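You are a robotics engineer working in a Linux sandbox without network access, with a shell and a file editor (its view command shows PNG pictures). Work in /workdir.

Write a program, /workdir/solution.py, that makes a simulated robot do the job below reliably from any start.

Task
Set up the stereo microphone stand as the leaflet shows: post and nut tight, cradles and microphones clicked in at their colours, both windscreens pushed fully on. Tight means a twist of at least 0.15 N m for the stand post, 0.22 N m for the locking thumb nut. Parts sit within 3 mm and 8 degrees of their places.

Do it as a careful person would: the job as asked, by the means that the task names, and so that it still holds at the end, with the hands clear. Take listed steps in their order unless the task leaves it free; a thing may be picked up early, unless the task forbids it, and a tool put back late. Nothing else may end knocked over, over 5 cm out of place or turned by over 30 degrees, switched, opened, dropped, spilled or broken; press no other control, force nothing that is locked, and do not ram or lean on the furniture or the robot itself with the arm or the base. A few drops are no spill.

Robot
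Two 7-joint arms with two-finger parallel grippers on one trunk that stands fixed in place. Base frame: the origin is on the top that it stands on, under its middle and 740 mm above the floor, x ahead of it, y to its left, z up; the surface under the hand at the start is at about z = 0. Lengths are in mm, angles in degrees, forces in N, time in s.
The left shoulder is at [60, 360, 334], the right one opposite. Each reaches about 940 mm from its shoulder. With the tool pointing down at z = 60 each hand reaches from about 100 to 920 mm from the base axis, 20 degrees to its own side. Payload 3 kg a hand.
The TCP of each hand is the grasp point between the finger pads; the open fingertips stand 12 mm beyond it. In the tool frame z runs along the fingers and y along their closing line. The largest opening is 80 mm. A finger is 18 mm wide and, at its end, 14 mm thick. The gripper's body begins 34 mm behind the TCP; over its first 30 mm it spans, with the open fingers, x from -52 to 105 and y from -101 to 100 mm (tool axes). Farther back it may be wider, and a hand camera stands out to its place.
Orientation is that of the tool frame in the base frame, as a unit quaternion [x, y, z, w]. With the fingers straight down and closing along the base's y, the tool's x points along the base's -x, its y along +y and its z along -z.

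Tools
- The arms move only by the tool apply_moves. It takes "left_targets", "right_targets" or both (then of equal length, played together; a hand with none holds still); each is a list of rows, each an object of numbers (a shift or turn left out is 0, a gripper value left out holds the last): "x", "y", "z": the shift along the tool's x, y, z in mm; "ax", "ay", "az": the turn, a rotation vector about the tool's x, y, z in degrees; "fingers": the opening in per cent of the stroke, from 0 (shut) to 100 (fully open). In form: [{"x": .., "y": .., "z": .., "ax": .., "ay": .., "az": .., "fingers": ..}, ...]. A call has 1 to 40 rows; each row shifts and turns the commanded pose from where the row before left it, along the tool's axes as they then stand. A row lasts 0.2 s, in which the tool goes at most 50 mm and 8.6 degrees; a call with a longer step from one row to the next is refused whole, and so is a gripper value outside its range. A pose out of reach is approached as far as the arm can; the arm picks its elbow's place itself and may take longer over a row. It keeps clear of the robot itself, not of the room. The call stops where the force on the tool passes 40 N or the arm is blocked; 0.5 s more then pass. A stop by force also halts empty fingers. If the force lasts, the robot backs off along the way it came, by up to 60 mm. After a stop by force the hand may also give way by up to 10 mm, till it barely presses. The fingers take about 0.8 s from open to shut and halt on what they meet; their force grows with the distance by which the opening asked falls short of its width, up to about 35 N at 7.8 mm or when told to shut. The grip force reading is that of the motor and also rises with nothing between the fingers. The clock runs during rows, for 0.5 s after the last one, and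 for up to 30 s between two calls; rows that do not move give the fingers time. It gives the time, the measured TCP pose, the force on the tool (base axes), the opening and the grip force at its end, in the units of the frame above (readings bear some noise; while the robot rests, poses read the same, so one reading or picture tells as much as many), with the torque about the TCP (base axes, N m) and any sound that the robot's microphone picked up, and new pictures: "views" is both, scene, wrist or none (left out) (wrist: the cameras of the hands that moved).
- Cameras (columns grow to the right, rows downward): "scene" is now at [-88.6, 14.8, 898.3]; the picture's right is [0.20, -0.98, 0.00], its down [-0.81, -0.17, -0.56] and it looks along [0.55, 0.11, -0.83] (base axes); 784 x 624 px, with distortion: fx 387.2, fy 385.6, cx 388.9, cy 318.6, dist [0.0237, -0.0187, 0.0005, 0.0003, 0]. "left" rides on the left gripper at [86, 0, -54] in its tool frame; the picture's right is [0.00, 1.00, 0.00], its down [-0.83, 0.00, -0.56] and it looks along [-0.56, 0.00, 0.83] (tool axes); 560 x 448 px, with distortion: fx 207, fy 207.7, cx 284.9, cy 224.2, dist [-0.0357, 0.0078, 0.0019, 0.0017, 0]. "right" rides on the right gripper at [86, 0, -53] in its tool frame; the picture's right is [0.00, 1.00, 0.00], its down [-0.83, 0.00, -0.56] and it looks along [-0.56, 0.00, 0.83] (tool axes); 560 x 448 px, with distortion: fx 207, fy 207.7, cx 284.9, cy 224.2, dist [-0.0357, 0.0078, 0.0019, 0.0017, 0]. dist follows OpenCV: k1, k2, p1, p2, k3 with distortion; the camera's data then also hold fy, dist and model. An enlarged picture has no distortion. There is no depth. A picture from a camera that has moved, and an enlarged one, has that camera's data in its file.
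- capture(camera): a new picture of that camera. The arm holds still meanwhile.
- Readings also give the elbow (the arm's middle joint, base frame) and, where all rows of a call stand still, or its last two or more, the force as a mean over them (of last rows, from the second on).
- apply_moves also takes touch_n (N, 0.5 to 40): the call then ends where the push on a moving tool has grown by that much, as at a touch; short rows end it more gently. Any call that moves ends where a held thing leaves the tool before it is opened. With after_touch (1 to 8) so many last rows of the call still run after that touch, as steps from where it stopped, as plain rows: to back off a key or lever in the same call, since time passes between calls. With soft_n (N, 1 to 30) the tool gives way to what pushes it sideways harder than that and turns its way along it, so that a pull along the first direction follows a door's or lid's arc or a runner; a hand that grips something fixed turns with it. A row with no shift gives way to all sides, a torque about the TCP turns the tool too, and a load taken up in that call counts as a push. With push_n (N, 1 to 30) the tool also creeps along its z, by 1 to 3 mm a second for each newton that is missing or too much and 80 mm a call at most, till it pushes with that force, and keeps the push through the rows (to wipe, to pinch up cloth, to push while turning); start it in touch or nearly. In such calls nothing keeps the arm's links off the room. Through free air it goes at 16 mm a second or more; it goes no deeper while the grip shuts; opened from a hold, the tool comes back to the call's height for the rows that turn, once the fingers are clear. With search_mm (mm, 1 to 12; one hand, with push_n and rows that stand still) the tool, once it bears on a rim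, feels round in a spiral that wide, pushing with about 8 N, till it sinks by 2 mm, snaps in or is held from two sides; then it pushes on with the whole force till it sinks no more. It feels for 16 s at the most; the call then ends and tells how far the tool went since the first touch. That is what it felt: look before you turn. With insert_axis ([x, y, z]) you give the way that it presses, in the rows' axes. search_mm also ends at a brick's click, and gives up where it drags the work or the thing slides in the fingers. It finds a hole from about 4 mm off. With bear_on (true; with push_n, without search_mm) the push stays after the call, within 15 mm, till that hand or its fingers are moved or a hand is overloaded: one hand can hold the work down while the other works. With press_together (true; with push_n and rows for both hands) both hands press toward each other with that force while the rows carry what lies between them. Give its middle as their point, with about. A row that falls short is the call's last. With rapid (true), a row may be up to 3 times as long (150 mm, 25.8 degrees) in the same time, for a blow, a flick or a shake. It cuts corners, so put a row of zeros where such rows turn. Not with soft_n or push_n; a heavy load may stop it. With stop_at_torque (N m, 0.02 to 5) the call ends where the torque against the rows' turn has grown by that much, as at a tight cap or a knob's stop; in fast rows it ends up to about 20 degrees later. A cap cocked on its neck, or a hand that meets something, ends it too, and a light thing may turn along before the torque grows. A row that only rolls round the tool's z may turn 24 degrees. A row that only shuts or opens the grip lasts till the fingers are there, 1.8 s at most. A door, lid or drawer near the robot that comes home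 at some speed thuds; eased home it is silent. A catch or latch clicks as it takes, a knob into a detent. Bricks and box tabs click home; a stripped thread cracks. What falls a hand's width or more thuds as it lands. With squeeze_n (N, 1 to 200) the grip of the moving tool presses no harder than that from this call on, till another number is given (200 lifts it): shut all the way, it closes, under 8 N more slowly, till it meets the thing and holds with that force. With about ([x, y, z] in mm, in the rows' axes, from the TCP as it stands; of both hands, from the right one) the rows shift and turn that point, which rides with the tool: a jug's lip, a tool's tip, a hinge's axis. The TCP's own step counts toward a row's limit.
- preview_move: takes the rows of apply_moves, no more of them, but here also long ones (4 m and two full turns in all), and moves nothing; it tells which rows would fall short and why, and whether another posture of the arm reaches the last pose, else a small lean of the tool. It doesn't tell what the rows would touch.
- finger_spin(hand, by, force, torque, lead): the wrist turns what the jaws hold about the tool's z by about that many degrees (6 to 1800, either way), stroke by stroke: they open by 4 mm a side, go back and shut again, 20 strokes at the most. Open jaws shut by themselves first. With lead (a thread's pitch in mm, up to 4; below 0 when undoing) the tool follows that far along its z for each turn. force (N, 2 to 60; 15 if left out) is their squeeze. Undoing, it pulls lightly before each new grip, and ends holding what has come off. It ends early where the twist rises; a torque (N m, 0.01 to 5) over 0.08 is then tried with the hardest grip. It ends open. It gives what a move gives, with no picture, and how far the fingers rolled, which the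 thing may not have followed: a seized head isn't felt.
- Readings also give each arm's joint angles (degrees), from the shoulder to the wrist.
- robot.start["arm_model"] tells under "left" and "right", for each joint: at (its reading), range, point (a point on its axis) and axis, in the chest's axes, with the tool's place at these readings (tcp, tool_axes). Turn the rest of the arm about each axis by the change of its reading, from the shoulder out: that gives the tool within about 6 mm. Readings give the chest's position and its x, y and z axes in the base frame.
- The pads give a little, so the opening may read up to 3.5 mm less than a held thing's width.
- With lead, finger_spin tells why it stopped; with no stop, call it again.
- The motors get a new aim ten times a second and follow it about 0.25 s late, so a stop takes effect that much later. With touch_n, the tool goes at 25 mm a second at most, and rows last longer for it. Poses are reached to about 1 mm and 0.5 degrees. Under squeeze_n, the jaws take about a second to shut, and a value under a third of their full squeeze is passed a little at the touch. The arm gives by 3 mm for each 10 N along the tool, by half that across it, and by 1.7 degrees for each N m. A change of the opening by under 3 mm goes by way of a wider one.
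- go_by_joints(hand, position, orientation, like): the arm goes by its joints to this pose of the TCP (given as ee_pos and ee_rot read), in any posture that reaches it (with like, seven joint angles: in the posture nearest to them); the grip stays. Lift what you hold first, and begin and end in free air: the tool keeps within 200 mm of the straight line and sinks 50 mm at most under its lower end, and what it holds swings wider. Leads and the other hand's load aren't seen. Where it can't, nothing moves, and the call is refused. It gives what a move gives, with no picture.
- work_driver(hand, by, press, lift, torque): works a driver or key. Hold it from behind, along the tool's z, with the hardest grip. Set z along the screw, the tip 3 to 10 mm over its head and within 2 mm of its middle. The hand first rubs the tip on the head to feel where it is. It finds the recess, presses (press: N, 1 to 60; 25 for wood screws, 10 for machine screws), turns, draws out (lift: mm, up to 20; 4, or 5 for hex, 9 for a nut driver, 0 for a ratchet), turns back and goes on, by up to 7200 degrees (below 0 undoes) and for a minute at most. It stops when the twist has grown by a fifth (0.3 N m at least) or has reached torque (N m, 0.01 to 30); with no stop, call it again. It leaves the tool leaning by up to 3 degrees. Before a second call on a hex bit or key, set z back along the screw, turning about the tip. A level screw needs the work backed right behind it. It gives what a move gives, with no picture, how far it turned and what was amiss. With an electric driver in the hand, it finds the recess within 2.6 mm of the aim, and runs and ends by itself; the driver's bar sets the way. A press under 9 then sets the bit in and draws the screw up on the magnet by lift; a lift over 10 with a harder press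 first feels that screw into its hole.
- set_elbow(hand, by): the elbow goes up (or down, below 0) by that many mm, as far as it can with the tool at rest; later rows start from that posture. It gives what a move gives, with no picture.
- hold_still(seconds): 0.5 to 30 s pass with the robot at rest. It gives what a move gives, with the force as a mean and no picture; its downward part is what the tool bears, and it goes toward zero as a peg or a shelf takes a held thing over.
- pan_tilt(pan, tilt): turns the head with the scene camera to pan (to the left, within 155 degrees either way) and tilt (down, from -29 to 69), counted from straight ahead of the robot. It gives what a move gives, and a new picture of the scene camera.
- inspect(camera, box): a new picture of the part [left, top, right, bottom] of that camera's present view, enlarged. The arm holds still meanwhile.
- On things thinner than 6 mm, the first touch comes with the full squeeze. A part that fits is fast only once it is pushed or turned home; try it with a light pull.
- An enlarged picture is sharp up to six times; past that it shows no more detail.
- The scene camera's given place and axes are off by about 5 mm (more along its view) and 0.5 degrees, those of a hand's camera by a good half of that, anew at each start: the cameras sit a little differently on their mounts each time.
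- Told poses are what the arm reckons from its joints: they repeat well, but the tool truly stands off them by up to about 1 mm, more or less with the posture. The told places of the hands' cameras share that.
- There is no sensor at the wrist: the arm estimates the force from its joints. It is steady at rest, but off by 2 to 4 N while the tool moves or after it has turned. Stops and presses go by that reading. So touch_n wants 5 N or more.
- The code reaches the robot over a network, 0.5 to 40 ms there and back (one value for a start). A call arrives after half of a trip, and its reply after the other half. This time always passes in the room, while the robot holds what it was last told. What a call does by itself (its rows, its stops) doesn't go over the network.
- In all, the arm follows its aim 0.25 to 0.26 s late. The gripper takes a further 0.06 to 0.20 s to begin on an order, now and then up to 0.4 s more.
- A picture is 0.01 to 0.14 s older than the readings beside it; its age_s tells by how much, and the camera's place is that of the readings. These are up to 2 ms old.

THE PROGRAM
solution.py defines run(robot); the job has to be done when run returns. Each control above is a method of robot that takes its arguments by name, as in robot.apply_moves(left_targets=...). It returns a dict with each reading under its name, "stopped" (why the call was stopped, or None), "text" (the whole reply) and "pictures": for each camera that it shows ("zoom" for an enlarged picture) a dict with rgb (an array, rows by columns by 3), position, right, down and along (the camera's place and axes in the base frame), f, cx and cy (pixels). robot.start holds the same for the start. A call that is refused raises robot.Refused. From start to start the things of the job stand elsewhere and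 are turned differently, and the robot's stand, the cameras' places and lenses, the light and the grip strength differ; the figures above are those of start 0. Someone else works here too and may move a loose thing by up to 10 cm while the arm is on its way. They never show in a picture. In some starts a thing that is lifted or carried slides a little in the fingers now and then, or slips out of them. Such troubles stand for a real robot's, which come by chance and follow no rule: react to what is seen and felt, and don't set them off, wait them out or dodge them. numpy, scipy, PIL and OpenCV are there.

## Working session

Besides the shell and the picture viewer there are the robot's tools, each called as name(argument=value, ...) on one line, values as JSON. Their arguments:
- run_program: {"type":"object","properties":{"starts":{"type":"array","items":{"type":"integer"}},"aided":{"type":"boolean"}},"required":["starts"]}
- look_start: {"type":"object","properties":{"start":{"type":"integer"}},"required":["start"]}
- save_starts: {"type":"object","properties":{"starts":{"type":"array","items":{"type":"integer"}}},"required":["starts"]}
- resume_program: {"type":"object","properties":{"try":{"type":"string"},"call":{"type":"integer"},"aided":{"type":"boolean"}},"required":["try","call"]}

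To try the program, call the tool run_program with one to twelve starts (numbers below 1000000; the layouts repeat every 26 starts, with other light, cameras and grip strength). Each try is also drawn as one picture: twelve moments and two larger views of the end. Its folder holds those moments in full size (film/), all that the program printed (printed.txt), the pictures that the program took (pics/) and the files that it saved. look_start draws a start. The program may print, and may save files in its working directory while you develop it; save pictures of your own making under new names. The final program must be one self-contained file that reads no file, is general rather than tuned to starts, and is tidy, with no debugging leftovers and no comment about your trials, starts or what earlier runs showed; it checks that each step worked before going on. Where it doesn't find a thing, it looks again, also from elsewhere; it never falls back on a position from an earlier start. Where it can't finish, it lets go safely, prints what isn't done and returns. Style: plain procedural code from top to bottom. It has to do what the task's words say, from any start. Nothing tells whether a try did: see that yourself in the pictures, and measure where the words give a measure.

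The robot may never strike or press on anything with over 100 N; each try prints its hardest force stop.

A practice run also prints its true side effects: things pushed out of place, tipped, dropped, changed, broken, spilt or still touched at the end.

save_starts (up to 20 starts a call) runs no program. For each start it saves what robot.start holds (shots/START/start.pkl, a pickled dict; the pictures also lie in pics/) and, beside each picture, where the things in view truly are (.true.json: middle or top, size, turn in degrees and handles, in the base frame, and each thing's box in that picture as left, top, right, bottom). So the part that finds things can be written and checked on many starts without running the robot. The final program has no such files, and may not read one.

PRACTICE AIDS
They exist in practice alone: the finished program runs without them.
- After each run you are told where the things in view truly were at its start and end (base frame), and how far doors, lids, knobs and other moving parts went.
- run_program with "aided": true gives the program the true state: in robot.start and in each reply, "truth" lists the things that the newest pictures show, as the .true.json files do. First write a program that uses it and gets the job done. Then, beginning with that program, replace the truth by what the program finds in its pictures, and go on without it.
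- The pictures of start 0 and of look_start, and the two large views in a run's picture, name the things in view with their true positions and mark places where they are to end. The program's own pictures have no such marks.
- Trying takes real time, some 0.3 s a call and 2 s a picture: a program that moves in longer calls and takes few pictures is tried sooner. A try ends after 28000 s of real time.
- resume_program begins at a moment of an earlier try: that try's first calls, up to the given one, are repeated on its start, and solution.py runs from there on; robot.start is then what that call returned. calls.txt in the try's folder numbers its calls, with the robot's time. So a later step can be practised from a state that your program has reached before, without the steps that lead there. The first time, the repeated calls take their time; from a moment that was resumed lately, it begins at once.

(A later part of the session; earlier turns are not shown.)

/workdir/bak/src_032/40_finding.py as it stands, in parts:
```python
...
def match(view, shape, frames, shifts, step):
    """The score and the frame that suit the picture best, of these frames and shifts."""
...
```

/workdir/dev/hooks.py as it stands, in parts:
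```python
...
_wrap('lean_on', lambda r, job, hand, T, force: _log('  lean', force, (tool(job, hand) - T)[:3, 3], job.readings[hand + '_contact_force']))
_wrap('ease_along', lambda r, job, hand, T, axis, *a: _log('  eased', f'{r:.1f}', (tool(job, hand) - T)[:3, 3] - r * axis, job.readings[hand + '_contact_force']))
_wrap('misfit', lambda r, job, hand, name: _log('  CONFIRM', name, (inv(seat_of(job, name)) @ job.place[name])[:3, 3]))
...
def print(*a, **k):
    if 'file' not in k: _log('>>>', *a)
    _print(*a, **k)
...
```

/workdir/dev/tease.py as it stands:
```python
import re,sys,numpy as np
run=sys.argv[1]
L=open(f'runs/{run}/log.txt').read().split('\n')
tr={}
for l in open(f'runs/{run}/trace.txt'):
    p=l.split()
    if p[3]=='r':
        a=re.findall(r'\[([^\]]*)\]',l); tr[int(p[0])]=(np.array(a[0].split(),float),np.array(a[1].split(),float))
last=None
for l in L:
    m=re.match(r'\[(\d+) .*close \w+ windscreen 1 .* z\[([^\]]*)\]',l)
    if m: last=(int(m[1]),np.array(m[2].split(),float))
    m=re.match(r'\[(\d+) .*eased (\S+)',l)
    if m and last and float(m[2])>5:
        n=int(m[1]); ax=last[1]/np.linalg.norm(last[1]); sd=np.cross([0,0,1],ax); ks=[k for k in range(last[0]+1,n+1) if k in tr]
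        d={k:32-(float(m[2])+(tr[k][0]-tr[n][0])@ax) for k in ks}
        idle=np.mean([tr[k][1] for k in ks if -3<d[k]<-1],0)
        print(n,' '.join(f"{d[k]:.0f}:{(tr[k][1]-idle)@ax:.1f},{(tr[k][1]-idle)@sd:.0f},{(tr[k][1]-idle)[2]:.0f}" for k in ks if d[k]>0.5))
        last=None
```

```bash
cd /workdir; python3 dev/tease.py 034_start119 | cut -c1-330; grep -E "close .* microphone|=====|plan|lean" runs/034_start119/log.txt | cut -c1-150
```

```text
[442 0s] ===== first windscreen real 1374
[449 942s]   plan first windscreen right 4.7 [ 415.2 -217.4   36.8] z[-0.  0. -1.] xb-179.9 (45, 36) 0.1s
[451 944s]   plan first windscreen right 4.7 [ 415.2 -217.4   36.8] z[-0.  0. -1.] xb-179.9 (45, 36) 0.1s
[463 963s]   close red microphone 2 0.80 [493.2  54.2 180.3] z[-0.61 -0.8  -0.  ] xb-109.7 d [ 0.  -0.2  0.5  0.4 -0.3  0.1] 0.5s
[478 984s]   lean 7 [ 0.26  0.15 -0.46] [-4.6, 0.3, 10.7]
[479 984s]   close red microphone 1 0.99 [494.4  54.6 179.8] z[-0.61 -0.8  -0.  ] xb-109.7 d [-0.6 -0.7 -1.  -0.  -0.   0. ] 0.0s
[502 1013s]   close red microphone 1 0.98 [495.3  54.7 179.5] z[-0.61 -0.8  -0.  ] xb-109.7 d [-0.3 -0.6 -0.7 -0.  -0.  -0. ] 0.0s
[533 1051s]   close red microphone 1 0.97 [495.8  54.9 179.9] z[-0.61 -0.8  -0.  ] xb-109.7 d [ 0.4 -0.2 -0.5  0.   0.   0. ] 0.0s
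[558 1082s]   close red microphone 1 0.95 [496.3  55.4 180.3] z[-0.61 -0.8  -0.  ] xb-109.7 d [ 0.4 -0.1 -0.7  0.   0.   0. ] 0.0s
[585 1116s]   close red microphone 1 0.89 [496.3  55.3 180.3] z[-0.61 -0.8  -0.  ] xb-109.7 d [ 0.  -0.1  0.1  0.   0.  -0. ] 0.0s
[607 1144s]   close red microphone 1 0.94 [495.9  55.4 180.4] z[-0.61 -0.8  -0.  ] xb-109.7 d [ 0.1  0.4  0.1  0.  -0.  -0. ] 0.0s
[634 1177s]   close red microphone 1 0.91 [496.7  55.5 180.1] z[-0.61 -0.8  -0.  ] xb-109.7 d [-0.3 -0.6 -0.5  0.   0.   0. ] 0.0s
[662 1212s]   close red microphone 1 0.94 [496.5  55.  179.6] z[-0.61 -0.8  -0.  ] xb-109.7 d [-0.6 -0.1  0.5  0.   0.   0. ] 0.0s
[689 1245s]   close red microphone 1 0.83 [496.7  55.7 180.2] z[-0.61 -0.8  -0.  ] xb-109.7 d [ 0.6  0.2 -0.7  0.  -0.  -0. ] 0.0s
[730 1316s] ===== second windscreen real 2245
[736 1327s]   plan second windscreen right 1.1 [ 415.4 -157.6   36.8] z[-0.  0. -1.] xb-179.9 (56, 36) 0.1s
[738 1329s]   plan second windscreen right 1.1 [ 415.5 -157.5   36.8] z[-0.  0. -1.] xb-179.9 (56, 36) 0.1s
[752 1349s]   close white microphone 2 0.91 [371.8 142.2 179.2] z[-0.58 -0.81 -0.  ] xb-108.8 d [ 0.  -1.8 -0.3  0.1 -0.1  1.7] 0.6s
[765 1369s]   lean 7 [0.3  0.19 0.67] [-5.0, -1.2, 10.0]
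[766 1369s]   close white microphone 1 0.97 [372.1 142.4 179.5] z[-0.58 -0.81 -0.  ] xb-108.8 d [ 0.3 -0.1 -0.3 -0.  -0.   0. ] 0.0s
[789 1398s]   close white microphone 1 0.95 [372.6 143.6 179.5] z[-0.58 -0.81 -0.  ] xb-108.8 d [-0.1  0.3 -1.3 -0.  -0.   0. ] 0.0s
[810 1424s]   close white microphone 1 0.97 [372.8 143.9 180.1] z[-0.58 -0.81 -0.  ] xb-108.8 d [ 0.7  0.  -0.3  0.  -0.  -0. ] 0.0s
[832 1451s]   close white microphone 1 0.97 [373.  144.1 180.3] z[-0.58 -0.81 -0.  ] xb-108.8 d [ 0.2 -0.  -0.2 -0.  -0.  -0. ] 0.0s
[856 1480s]   close white microphone 1 0.96 [372.9 143.7 180.6] z[-0.58 -0.81 -0.  ] xb-108.8 d [ 0.3 -0.2  0.3 -0.  -0.   0. ] 0.0s
[883 1514s]   close white microphone 1 0.97 [372.5 143.2 179.8] z[-0.58 -0.81 -0.  ] xb-108.8 d [-0.8  0.1  0.6  0.  -0.   0. ] 0.0s
[901 1536s]   close white microphone 1 0.99 [372.6 142.9 179.7] z[-0.58 -0.81 -0.  ] xb-108.8 d [-0.1 -0.2  0.2 -0.  -0.  -0. ] 0.0s
[934 1577s]   close white microphone 1 0.98 [372.7 143.4 179.7] z[-0.58 -0.81 -0.  ] xb-108.8 d [ 0.   0.1 -0.5  0.  -0.  -0. ] 0.0s
[968 1619s]   close white microphone 1 0.95 [372.5 144.  179.6] z[-0.58 -0.81 -0.  ] xb-108.8 d [-0.1  0.5 -0.4  0.  -0.   0. ] 0.0s
[1012 1695s] ===== first windscreen real 3231
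[1018 1705s]   plan first windscreen right 27.2 [ 400.3 -292.4   33.5] z[ 0.19  0.31 -0.93] xb-74.0 (41, 36) 0.2s
[1020 1709s]   plan first windscreen right 39.1 [ 401.  -292.4   33.4] z[ 0.2   0.29 -0.94] xb-74.5 (41, 36) 0.2s
[1029 1720s]   close red microphone 2 0.92 [495.   56.  179.6] z[-0.59 -0.8  -0.  ] xb-94.8 d [-4.  -1.9 -0.5 -0.   0.  -0.9] 0.6s
[1047 1745s]   lean 7 [ 0.53 -0.    0.17] [-5.3, -0.6, 9.0]
[1048 1745s]   close red microphone 1 0.00 [495.   56.  179.6] z[-0.59 -0.8  -0.  ] xb-94.8 d [ 0.  0. -0.  0. -0. -0.] 0.0s
[1113 1831s]   close red microphone 2 0.92 [495.4  55.8 179.6] z[-0.58 -0.81 -0.  ] xb-87.1 d [ 0.4 -0.2 -0.  -0.   0.   0.8] 0.5s
[1113 1831s] ===== second windscreen real 3536
[1121 1848s]   plan second windscreen right 1.0 [ 459.5 -283.1   32.3] z[ 0.03 -0.04 -1.  ] xb129.1 (56, 36) 0.1s
[1123 1850s]   plan second windscreen right 1.5 [ 465.2 -288.8   31.8] z[-0. -0. -1.] xb129.8 (56, 36) 0.1s
[1137 1873s]   close white microphone 2 0.83 [372.7 142.1 179.4] z[-0.58 -0.81 -0.  ] xb-130.1 d [ 2.7 -2.  -0.2 -0.1 -0.1  1. ] 0.6s
[1153 1895s]   lean 7 [0.49 0.62 0.58] [-6.4, -2.4, 11.8]
[1154 1895s]   close white microphone 1 0.94 [372.9 142.4 179.4] z[-0.58 -0.81 -0.  ] xb-130.1 d [ 0.  -0.  -0.4  0.  -0.   0. ] 0.0s
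[1175 1922s]   close white microphone 1 0.95 [373.5 143.  179.5] z[-0.58 -0.81 -0.  ] xb-130.1 d [ 0.  -0.1 -0.8  0.  -0.   0. ] 0.0s
[1202 1955s]   close white microphone 1 0.96 [373.8 143.6 180.2] z[-0.58 -0.81 -0.  ] xb-130.1 d [ 0.7  0.1 -0.7  0.  -0.   0. ] 0.0s
[1225 1983s]   close white microphone 1 0.92 [373.5 143.6 179.7] z[-0.58 -0.81 -0.  ] xb-130.1 d [-0.4  0.2  0.2  0.  -0.   0. ] 0.0s
[1255 2020s]   close white microphone 1 0.94 [373.6 144.1 179.8] z[-0.58 -0.81 -0.  ] xb-130.1 d [ 0.1  0.3 -0.4  0.  -0.  -0. ] 0.0s
[1281 2052s]   close white microphone 1 0.94 [373.4 143.8 179.7] z[-0.58 -0.81 -0.  ] xb-130.1 d [-0.1 -0.1  0.3  0.  -0.  -0. ] 0.0s
[1313 2092s]   close white microphone 1 0.86 [373.4 144.5 179.8] z[-0.58 -0.81 -0.  ] xb-130.1 d [ 0.1  0.4 -0.6  0.  -0.  -0. ] 0.0s
[1340 2127s]   close white microphone 1 0.84 [373.7 145.1 180.1] z[-0.58 -0.81 -0.  ] xb-130.1 d [ 0.3  0.1 -0.6  0.  -0.   0. ] 0.0s
[1377 2174s]   close white microphone 1 0.78 [373.7 146.  179.9] z[-0.58 -0.81 -0.  ] xb-130.1 d [-0.2  0.5 -0.8  0.  -0.   0. ] 0.0s
[1421 2254s] ===== second windscreen real 4575
[1427 2263s]   plan second windscreen right 0.6 [ 402.9 -290.2   34.3] z[-0.  0. -1.] xb-78.3 (56, 36) 0.0s
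[1429 2268s]   plan second windscreen right 0.7 [ 403.8 -290.2   32.6] z[ 0.01 -0.03 -1.  ] xb-78.4 (56, 36) 0.1s
[1443 2284s]   close white microphone 2 0.90 [375.2 144.6 179.6] z[-0.61 -0.79 -0.  ] xb-134.9 d [ 0.5 -0.6 -0.3 -0.1  0.1 -2.3] 0.5s
[1456 2304s]   lean 7 [0.71 0.07 0.27] [-5.9, -1.0, 8.8]
[1457 2304s]   close white microphone 1 0.96 [375.4 144.8 179.7] z[-0.61 -0.79 -0.  ] xb-134.9 d [ 0.1  0.  -0.3  0.   0.   0. ] 0.0s
[1520 2390s]   close white microphone 2 0.95 [375.8 145.3 179.2] z[-0.62 -0.79  0.  ] xb65.6 d [ 0.4  0.5 -0.4 -0.2  0.1 -0.5] 0.5s
```

```bash
cd /workdir && sed -i "s/lambda r, job, hand, T, axis, \*a: _log('  eased'/lambda r, job, hand, T, axis, *a, **k: _log('  eased'/" dev/hooks.py && cat > dev/tease2.py <<'E'
import re,sys,numpy as np
run=sys.argv[1]
L=open(f'runs/{run}/log.txt').read().split('\n')
tr={}
for l in open(f'runs/{run}/trace.txt'):
    p=l.split()
    if p[3]=='r':
        a=re.findall(r'\[([^\]]*)\]',l); tr[int(p[0])]=(np.array(a[0].split(),float),np.array(a[1].split(),float))
last=None
for l in L:
    m=re.match(r'\[(\d+) .*close \w+ (windscreen|microphone) 1 \S+ \[([^\]]*)\] z\[([^\]]*)\]',l)
    if m and m[2]=='windscreen': W=np.array(m[3].split(),float); wz=np.array(m[4].split(),float)
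    if m and m[2]=='microphone': last=(int(m[1]),np.array(m[4].split(),float),np.array(m[3].split(),float))
    m=re.match(r'\[(\d+) .*(eased|HOOK ease)',l)
    if m and last:
        n=int(m[1]); ax=last[1]/np.linalg.norm(last[1]); sd=np.cross([0,0,1],ax); ks=[k for k in range(last[0]+1,n+1) if k in tr]
        k0=max(k for k in tr if k<last[0]); rel={k:W+tr[k][0]-tr[k0][0]-(last[2]+64*ax) for k in ks}
        d={k:-rel[k]@ax for k in ks}
        idle=np.mean([tr[k][1] for k in ks if -3<d[k]<-1],0)
        print(n,' '.join(f"{d[k]:.1f}({rel[k]@sd:.1f},{rel[k][2]:.1f}):{(tr[k][1]-idle)@ax:.1f},{(tr[k][1]-idle)@sd:.0f},{(tr[k][1]-idle)[2]:.0f}" for k in ks if 3<d[k]<11))
        last=None
E
python3 dev/tease2.py 034_start119 | awk '{s=$1; for(i=(NF>8?NF-7:2);i<=NF;i++) s=s" "$i; print s}'
```

```text
500 3.6(0.4,0.4):0.8,0,0 4.2(-0.1,0.1):1.4,1,-0 4.8(0.2,0.0):1.9,-0,-1 5.4(0.4,-0.2):3.5,-0,-1 5.5(0.2,0.0):4.2,1,-2 5.5(0.2,0.0):3.9,1,-2 6.1(0.5,-0.4):5.2,0,-1
531 4.9(-0.3,-0.3):2.5,1,-1 4.9(-0.3,-0.2):2.5,1,-1 5.1(0.3,-0.5):2.9,-1,-1 5.7(0.3,-0.4):3.9,-1,-2 5.7(0.3,-0.4):3.9,-1,-2 5.8(0.1,-0.5):3.7,1,-1 5.8(0.1,-0.5):3.6,0,-1 6.2(0.3,-0.6):5.3,-0,-0
556 5.3(0.1,-0.8):4.1,-1,1 5.5(0.1,-0.9):3.6,-1,0 5.7(0.3,-0.7):4.5,-1,-1 5.9(0.3,-0.7):4.3,-1,-1 5.9(0.0,-0.9):3.9,0,1 6.7(0.3,-0.9):6.6,0,1 6.6(-0.0,-0.7):4.0,0,-0 7.0(0.1,-0.8):6.4,0,-0
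583 4.2(0.1,-0.5):4.3,-1,-1 4.5(-0.4,-0.8):3.4,0,-0 4.5(-0.4,-0.8):3.5,0,0 4.9(-0.2,-0.5):4.8,-0,-1 4.9(-0.2,-0.5):4.8,-0,-1 5.1(-0.5,-0.8):4.3,1,-0 5.4(-0.2,-0.7):5.4,0,-1 5.9(-0.1,-1.2):6.0,0,0
605 3.1(-0.6,-0.7):3.0,-0,-1 3.7(-0.4,-0.7):4.9,-0,-2 3.7(-0.4,-0.7):4.8,-0,-2 3.7(-0.4,-0.7):4.6,-0,-2 3.9(-0.7,-0.8):4.6,1,-1 4.3(-0.4,-1.1):6.1,-0,-0
632 5.0(0.5,-1.0):4.6,-0,0 5.4(0.5,-0.8):4.5,-0,-1 5.5(0.6,-0.9):4.3,-0,-1 5.7(0.2,-1.1):4.4,1,-0 5.7(0.2,-1.2):4.2,1,-1 6.0(0.5,-1.2):5.5,-0,-0 6.1(0.5,-1.2):5.0,-0,-0 6.8(0.6,-0.8):7.8,1,0
660 4.1(0.3,-0.2):2.3,-1,-0 4.1(0.3,-0.1):2.2,-1,-0 4.4(0.0,-0.3):2.8,0,0 4.6(-0.0,-0.4):2.9,0,0 5.1(0.3,-0.6):4.5,-0,1 6.0(0.3,-0.7):6.9,0,1 5.9(0.0,-0.5):4.1,0,-1 6.3(0.1,-0.5):6.5,0,-1
687 4.4(0.0,-0.4):3.1,-0,-1 4.9(0.0,-0.3):4.2,-0,-2 5.0(0.1,-0.3):4.1,-0,-2 4.9(-0.3,-0.6):3.8,1,-1 5.0(-0.4,-0.6):3.8,1,-1 5.3(-0.1,-0.4):4.7,-0,-2 5.7(-0.1,-0.8):5.2,-1,-0 6.3(-0.1,-0.8):7.3,0,0
710 3.3(0.2,-0.6):2.0,-1,-1 3.5(0.3,-0.7):1.6,-1,-1 3.8(0.0,-0.8):2.5,0,-1 4.3(0.1,-0.8):4.1,-1,-0 4.5(0.1,-0.9):3.6,-1,-0 5.3(0.1,-0.9):6.2,0,0 5.4(0.2,-0.9):5.6,-0,0 5.9(0.3,-0.9):7.4,0,1
787 4.8(0.2,0.2):1.6,0,-0 5.5(0.3,0.3):2.3,0,-1 5.5(0.3,0.3):2.2,0,-2 5.4(0.3,0.1):0.8,0,-0 5.9(0.1,-0.1):3.6,-0,0 6.2(0.0,-0.2):4.3,-0,0 6.5(0.1,0.0):4.3,-0,-2 6.6(-0.3,-0.3):5.0,-0,-0
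808 3.7(-0.1,0.1):3.6,0,-1 4.1(0.1,0.2):4.7,0,-1 4.2(-0.0,0.2):4.8,-0,-1 4.2(-0.0,0.2):4.6,-0,-1 4.3(-0.3,0.2):4.2,1,-0 4.8(-0.0,-0.1):5.6,0,0
830 3.5(0.0,-0.8):1.3,0,-2 3.5(0.0,-0.8):0.9,0,-2 4.2(0.1,-1.3):3.4,-1,-1 4.3(0.2,-1.2):3.0,-0,-2 4.3(0.2,-1.3):3.0,-0,-1 4.3(0.2,-1.3):2.9,-0,-2 4.7(0.0,-1.3):4.6,-0,-1
854 3.2(0.4,-0.2):3.6,0,-2 3.2(0.4,-0.2):3.5,0,-2 3.9(0.6,-0.6):4.2,-0,-1 3.9(0.6,-0.6):4.1,-0,-1 4.3(0.7,-0.6):5.5,-0,-2 4.4(0.6,-0.6):5.5,-0,-2 4.9(0.5,-0.8):6.2,-0,0
881 3.2(-0.6,-0.7):3.9,1,-1 3.7(-0.5,-1.2):5.4,0,-1 3.7(-0.4,-1.2):5.3,0,-1 4.1(-0.3,-1.4):5.9,-0,-0
899 3.8(0.6,-0.6):2.9,-0,-0 3.8(0.7,-0.6):2.8,-1,-0 4.4(0.5,-0.7):5.6,-1,1
932 5.6(0.1,-0.8):4.7,0,0 6.0(0.1,-0.8):6.4,-1,1 6.1(0.2,-0.8):6.0,-1,1 6.0(-0.1,-0.7):4.9,1,-1 6.0(-0.1,-0.7):4.8,1,-1 6.3(0.1,-0.8):6.6,-1,1 6.3(0.2,-0.7):6.5,-1,-1 6.9(0.0,-0.8):9.3,0,-0
966 5.9(-0.0,-0.4):4.3,-2,-1 6.0(-0.3,-0.5):3.6,-1,-0 6.0(-0.3,-0.5):3.5,-1,-0 6.7(-0.5,-0.6):6.6,-1,0 6.5(-0.6,-0.5):3.6,-1,-2 6.5(-0.5,-0.5):3.8,-1,-2 6.6(-0.7,-0.6):3.8,-0,-1 7.1(-0.7,-0.7):7.3,-1,0
992 4.4(0.5,-0.3):3.3,-1,1 4.6(0.5,-0.3):3.0,-1,0 5.4(0.5,-0.3):5.1,-1,1 5.9(0.4,-0.4):5.9,-1,1 6.0(0.4,-0.4):5.4,-1,1 6.0(0.4,-0.5):5.2,-1,1 6.1(0.2,-0.5):6.5,-1,1 6.1(0.2,-0.4):6.4,-0,-0
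1078 4.2(0.3,0.2):0.1,-0,-0 4.2(0.3,0.2):0.2,0,-0 4.8(0.1,0.3):0.7,2,-0 6.3(0.3,0.4):0.8,0,0 6.3(0.3,0.4):0.7,0,0 7.7(0.5,0.3):0.4,-0,0 7.7(0.5,0.3):0.4,0,0 9.6(0.4,0.6):0.3,-0,-0
1173 4.0(0.9,0.3):-0.6,0,-1 4.8(0.2,0.5):-0.6,1,-1 5.3(1.1,0.6):-0.5,-0,-0 6.4(0.6,0.6):-0.2,0,-0 6.4(0.6,0.6):-0.2,-0,-1 7.1(0.9,0.3):2.5,-0,-1 7.8(0.7,0.2):4.2,-1,-1 8.3(0.7,0.1):5.6,-1,0
1200 5.6(0.2,-0.5):1.0,0,-1 5.6(0.2,-0.5):0.9,0,-1 6.1(0.5,-0.8):2.8,1,-1 6.1(0.2,-0.6):2.4,2,-2 6.2(0.2,-0.6):2.2,2,-2 6.8(0.3,-0.7):3.7,1,-1 6.8(0.2,-0.7):3.4,1,-1 7.5(0.3,-0.9):5.5,0,-1
1223 3.1(0.5,-0.5):0.3,0,0 3.8(0.1,-0.4):0.2,1,1 3.8(0.1,-0.4):0.3,0,1 4.6(0.2,-0.6):0.8,0,-0 4.6(0.2,-0.6):1.0,0,0 5.7(0.4,-1.0):3.2,0,0 6.3(0.3,-1.1):4.9,-0,0
1253 6.7(-0.1,-0.4):2.7,-0,1 7.3(0.0,-0.4):3.3,-1,-0 7.4(0.0,-0.5):3.0,-1,-1 7.5(-0.4,-0.7):2.6,0,1 7.6(-0.4,-0.7):2.4,0,1 7.7(-0.3,-0.5):3.6,-0,0 8.7(-0.5,-0.5):7.2,-1,1 8.9(-0.8,-0.6):7.1,-0,1
1279 4.8(0.2,0.4):1.3,0,0 4.7(0.4,0.4):1.3,0,0 5.0(-0.1,0.5):2.9,2,-1 5.1(0.4,-0.0):2.3,-0,0 5.2(-0.1,0.2):2.6,1,-1 5.7(0.2,0.3):3.9,1,-1 6.2(0.3,-0.0):4.4,-0,-1 6.8(-0.0,-0.4):5.3,1,-1
1311 6.4(0.0,-0.5):2.5,-1,0 6.9(0.0,-0.6):4.9,-1,1 7.0(-0.0,-0.6):4.2,-1,1 7.3(-0.1,-0.5):4.1,-1,1 7.5(-0.6,-0.6):3.6,0,1 7.8(-0.7,-0.5):4.6,-1,-1 8.4(-0.7,-0.7):8.9,-2,2 8.7(-1.0,-0.7):7.9,-0,0
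1338 6.9(0.3,-0.4):4.4,-1,0 6.8(0.1,-0.3):3.9,-1,-0 7.5(-0.2,-0.6):7.7,-0,1 7.6(-0.2,-0.5):5.9,-0,-1 8.5(0.1,-0.2):9.1,-1,-0 8.7(0.1,-0.3):8.4,-1,-1 8.7(-0.3,-0.7):9.2,0,1 8.6(-0.2,-0.6):6.8,0,-1
1375 6.8(-0.1,-0.9):5.2,-1,1 6.8(-0.4,-0.7):3.8,0,-1 7.2(-0.4,-0.6):6.7,0,-1 7.4(-0.4,-0.7):6.1,-1,1 7.4(-0.3,-0.6):5.6,-1,-1 7.4(-0.3,-0.6):5.7,-1,-1 8.0(-0.2,-0.7):9.3,-1,-1 8.3(-0.6,-0.9):8.8,-0,1
1401 4.8(0.2,-0.8):1.9,1,-1 5.3(0.2,-0.9):4.0,0,-1 5.7(-0.0,-1.0):4.8,0,-0 6.1(-0.3,-0.9):6.2,0,0 7.1(-0.6,-0.8):9.8,-0,1 7.3(-0.6,-0.8):9.2,-1,1 7.3(-0.7,-0.8):7.1,1,-2 7.3(-0.7,-0.8):7.1,1,-2
1487 3.8(-0.3,0.6):-0.4,0,-0 5.3(0.2,0.4):0.0,-1,-0 5.3(0.2,0.3):-0.1,-1,-0 6.8(0.2,0.5):0.5,-0,-0 6.8(0.1,0.5):0.3,-0,-0 7.3(-0.6,0.6):0.4,-0,-0 8.6(-0.4,0.3):0.2,-1,-0 10.1(-0.1,0.4):0.1,-1,-0
```

```bash
cd /workdir && for d in runs/030_* runs/031_* runs/032_start{97,98,105,108} runs/033_*; do echo -n "$(basename $d): "; python3 - $d <<'E'
import re,sys
L=open(sys.argv[1]+'/log.txt').read()
m=re.findall(r'micr\[(\d+),(-?\d+),1[78]\d\]/(-?\d+)/(\d+)',L)
xs=[int(a[0]) for a in m]
mid=(max(xs)+min(xs))/2 if xs else 0
print('red',sorted({a[3] for a in m if int(a[0])>mid}),'white',sorted({a[3] for a in m if int(a[0])<=mid}),end=' ')
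E
grep -E "eased|===== .*windscreen" $d/log.txt | awk '{ if ($3=="=====") printf "| %s ", substr($4,1,1); else if ($4>5) printf "%.0f ", $4 }'; echo; done; grep TRUE runs/034_start119/log.txt; python3 -c "
import json,glob
for f in glob.glob('/workdir/shots/15/**/*.true.json',recursive=True)[:3]:
    d=json.load(open(f)); d=d if isinstance(d,list) else d.get('things',d)
    for t in d:
        if 'windscreen' in t['name'] or 'banded' in t['name']: print(t)
" | cut -c1-400 | head -5
```

```text
030_start73: red [] white ['11'] 
030_start74: red [] white [] 
030_start75: red [] white [] 
030_start76: red [] white [] 
030_start77: red ['11'] white ['11'] | f 12 | s | s 14 
030_start78: red [] white [] 
030_start79: red [] white ['58'] 
030_start80: red [] white [] 
030_start81: red [] white [] 
030_start82: red [] white [] 
030_start83: red [] white [] 
030_start84: red [] white [] 
031_start85: red ['34'] white ['12'] | f 14 | s 13 
031_start86: red ['12'] white ['12'] | f 13 | s 13 
031_start87: red ['11'] white ['11'] | f 28 29 28 14 | s 13 
031_start88: red ['12'] white ['11'] | f 14 | s 13 
031_start89: red ['34'] white ['11'] | f 13 | s 13 
031_start90: red ['10'] white ['11'] | f 20 28 29 13 | s 28 13 
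031_start91: red ['11'] white ['11'] | f 28 29 12 | s 13 
031_start92: red ['11'] white ['11'] | f 14 | s 13 
031_start93: red ['6'] white ['11'] | f 14 | s 27 28 28 26 28 29 28 | s 12 
031_start94: red ['11'] white ['11'] | f 13 | s | s | s | s | s | s | s 
031_start95: red ['11'] white ['11'] | f 13 | s 13 
031_start96: red ['79'] white ['11'] | f 13 | s 14 
032_start97: red ['11'] white ['79'] | f 13 | s 13 
032_start98: red ['11'] white ['12'] | f | s 25 27 25 25 25 26 28 24 26 27 27 | f 14 | s 14 
032_start105: red ['57'] white ['11'] | f | s | f 13 | s 13 
032_start108: red ['169'] white ['11'] | f 14 | s | s 14 
033_start109: red ['11'] white ['12'] | f 14 | s 27 28 25 27 25 28 29 24 28 29 25 | s 12 
033_start110: red ['11'] white ['12'] | f 13 | s 12 
033_start111: red ['34'] white ['12'] | f 13 | s 13 
033_start112: red ['11'] white ['11'] | f 13 | s 13 
033_start113: red ['11'] white ['12'] | f 27 14 | s 13 
033_start114: red ['13'] white ['11'] | f 14 | s 13 
033_start115: red ['34'] white ['11'] | f 29 14 | s 14 
033_start116: red ['11'] white ['12'] | f 28 13 | s 13 
033_start117: red ['11'] white ['35'] | f 13 | s 13 
033_start118: red ['11'] white ['11'] | f 20 15 | s 14 
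033_start119: red ['11'] white ['11'] | f 25 26 27 28 26 28 27 25 25 28 27 | s 25 27 26 27 27 28 27 25 26 29 24 | f 32 34 32 28 28 17 | s 27 28 27 14 
033_start120: red ['7'] white ['11'] | f 13 | s 13 
[447 932s]   TRUE foot[433,100,30]/4/0 ring[433,100,134]/-175/0 bar[433,99,148]/-37/0 wind[414,-217,32]/90/90 wind[414,-157,32]/90/90 post[433,100,96]/100/0 nut[433,100,154]/-133/0 crad[373,144,166]/-37/0 micr[372,142,180]/-37/11 crad[494,55,166]/-37/0 micr[492,53,180]/-37/11 plug[371,-419,7]/-71/90 plug[371,-371,7]/71/90 rest[398,300,15]/90/0 cadd[483,-150,19]/90/0
[734 1316s]   TRUE wind[402,-288,27]/12/90 crad[372,142,166]/-35/0 micr[494,55,180]/-36/11
[1016 1695s]   TRUE wind[464,-287,27]/40/90
[1119 1837s]   TRUE wind[463,11,179]/-36/90 crad[496,56,166]/-36/0
[1425 2254s]   TRUE ring[435,100,134]/-175/0 bar[435,99,148]/-37/0 wind[460,10,179]/-38/90 wind[404,-288,27]/12/90 crad[375,145,166]/-37/0 micr[374,143,180]/-38/11 micr[494,52,180]/-38/11
[1525 2394s]   TRUE wind[341,101,179]/-38/90 nut[434,100,154]/-130/0
{'name': 'foam windscreen', 'centre': [414.0, -217.0, 32.0], 'size': [36.0, 36.0, 48.0], 'yaw': 90.0, 'tilt': 90, 'foot_top_z': [12.0, 52.0], 'box': [499, 337, 512, 357]}
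{'name': 'foam windscreen', 'centre': [414.0, -157.0, 32.0], 'size': [36.0, 36.0, 48.0], 'yaw': 90.0, 'tilt': 90, 'foot_top_z': [12.0, 52.0], 'box': [477, 334, 491, 354]}
{'name': 'white banded microphone', 'centre': [529.0, -118.0, 24.0], 'size': [20.0, 124.0, 20.0], 'yaw': -96.0, 'tilt': 11, 'foot_top_z': [12.0, 36.0], 'box': [466, 292, 479, 328]}
{'name': 'red banded microphone', 'centre': [521.0, -265.0, 19.0], 'size': [20.0, 124.0, 20.0], 'yaw': -84.0, 'tilt': 1, 'foot_top_z': [9.0, 29.0], 'box': [515, 302, 528, 340]}
{'name': 'foam windscreen', 'centre': [414.0, -217.0, 32.0], 'size': [36.0, 36.0, 48.0], 'yaw': 90.0, 'tilt': 90, 'foot_top_z': [12.0, 52.0], 'box': [243, -6, 275, 17]}
```

```bash
cd /workdir && python3 - <<'E'
import json,glob,re
lay={}
for s in range(26):
    z={}
    for f in glob.glob(f'/workdir/shots/{s}/**/*scene*.true.json',recursive=True):
        d=json.load(open(f)); d=d if isinstance(d,list) else d.get('things',d)
        lay[s]=[t['foot_top_z'] for t in d if 'windscreen' in t['name']]
runs=sorted(glob.glob('runs/03[0134]_*')+[f'runs/032_start{s}' for s in (97,98,105,108)])
for r in runs:
    s=int(r.split('start')[1]); out=[]; on=False
    tr={int(l.split()[0]):l for l in open(r+'/trace.txt')}
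    for l in open(r+'/log.txt'):
        if '=====' in l: on='windscreen' in l
        m=re.match(r'\[(\d+) .*closed (\S+)',l)
        if on and m and float(m[2])>33: out.append('| w'+m[2]+'/'+re.search(r' w \S+ (\S+)',tr[int(m[1])])[1])
        m=re.search(r'eased (\S+)',l)
        if m and float(m[1])>5: out.append('x' if float(m[1])>20 else 'OK')
        if 'HOOK ease' in l: out.append('?')
    if out: print(r[5:],s%26,lay[s%26],' '.join(out))
E
```

```text
030_start77 25 [[12.0, 52.0], [12.0, 52.0]] | w34.5/44.1 OK | w34.8/44.1 | w35.1/43.9 | w34.5/44.5 OK
031_start85 7 [[12.0, 52.0], [12.0, 52.0]] | w34.9/27.7 OK | w34.9/28.0 OK
031_start86 8 [[12.0, 52.0], [12.0, 52.0]] | w34.6/40.3 OK | w34.9/41.1 OK
031_start87 9 [[12.0, 52.0], [12.0, 52.0]] | w34.8/43.9 x x x OK | w34.6/43.7 OK
031_start88 10 [[12.0, 52.0], [12.0, 52.0]] | w34.8/27.9 OK | w35.1/27.5 OK
031_start89 11 [[12.0, 52.0], [12.0, 52.0]] | w35.0/27.8 OK | w35.0/28.3 OK
031_start90 12 [[12.0, 52.0], [12.0, 52.0]] | w35.0/35.3 x x x OK | w35.0/35.2 x OK
031_start91 13 [[12.0, 52.0], [12.0, 52.0]] | w35.0/21.0 x x OK | w35.0/20.4 OK
031_start92 14 [[12.0, 52.0], [12.0, 52.0]] | w34.7/37.7 OK | w34.7/37.1 OK
031_start93 15 [[12.0, 52.0], [12.0, 52.0]] | w34.9/35.3 OK | w34.9/34.2 x x x x x x x | w34.6/35.4 OK
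031_start94 16 [[12.0, 52.0], [12.0, 52.0]] | w34.9/34.8 OK | w34.7/35.0 | w34.6/34.8 | w34.6/35.3 | w34.6/35.1 | w34.6/35.4 | w34.6/34.8 | w34.6/35.2
031_start95 17 [[12.0, 52.0], [12.0, 52.0]] | w34.9/27.9 OK | w34.8/28.1 OK
031_start96 18 [[12.0, 52.0], [12.0, 52.0]] | w34.7/43.3 OK | w34.7/43.0 OK
032_start105 1 [[12.0, 52.0], [12.0, 52.0]] | w34.8/33.2 | w34.8/33.0 | w34.8/32.6 OK | w34.8/33.0 | w34.6/32.6 OK
032_start108 4 [[12.0, 52.0], [12.0, 52.0]] | w35.0/28.1 OK | w35.0/28.0 | w34.7/28.1 OK
032_start97 19 [[12.0, 52.0], [12.0, 52.0]] | w35.0/29.0 OK | w35.0/29.1 OK
032_start98 20 [[12.0, 52.0], [12.0, 52.0]] | w35.0/24.2 | w35.0/23.9 x x x x x x x x x x x | w34.6/24.0 OK | w34.6/23.3 OK
033_start109 5 [[12.0, 52.0], [12.0, 52.0]] | w35.0/25.7 OK | w35.0/26.1 x x x x x x x x x x x | w34.8/26.2 OK
033_start110 6 [[12.0, 52.0], [12.0, 52.0]] | w34.7/33.0 OK | w34.7/33.0 OK
033_start111 7 [[12.0, 52.0], [12.0, 52.0]] | w34.8/28.5 OK | w34.8/27.8 OK
033_start112 8 [[12.0, 52.0], [12.0, 52.0]] | w35.0/22.4 OK | w35.0/23.2 OK
033_start113 9 [[12.0, 52.0], [12.0, 52.0]] | w35.1/23.9 x OK | w35.1/23.7 OK
033_start114 10 [[12.0, 52.0], [12.0, 52.0]] | w34.8/36.2 OK | w34.8/35.8 OK
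033_start115 11 [[12.0, 52.0], [12.0, 52.0]] | w34.8/32.2 x OK | w34.8/32.0 OK
033_start116 12 [[12.0, 52.0], [12.0, 52.0]] | w34.9/25.6 x OK | w34.9/26.3 OK
033_start117 13 [[12.0, 52.0], [12.0, 52.0]] | w35.0/29.5 OK | w34.6/29.2 OK
033_start118 14 [[12.0, 52.0], [12.0, 52.0]] | w34.7/40.6 OK OK | w34.7/39.4 OK
033_start119 15 [[12.0, 52.0], [12.0, 52.0]] | w35.0/29.2 x x x x x x x x x x x | w35.0/29.2 x x x x x x x x x x x | w35.6/28.9 x x x x x OK | w35.0/29.3 x x x OK
033_start120 16 [[12.0, 52.0], [12.0, 52.0]] | w34.9/27.5 OK | w34.9/28.2 OK
034_start119 15 [[12.0, 52.0], [12.0, 52.0]] | w35.0/29.0 ? ? ? ? ? ? ? ? ? | w35.0/28.9 ? ? ? ? ? ? ? ? ? | w35.2/28.9 ? | w34.8/28.6 ? ? ? ? ? ? ? ? ? | w34.8/28.4 ?
```

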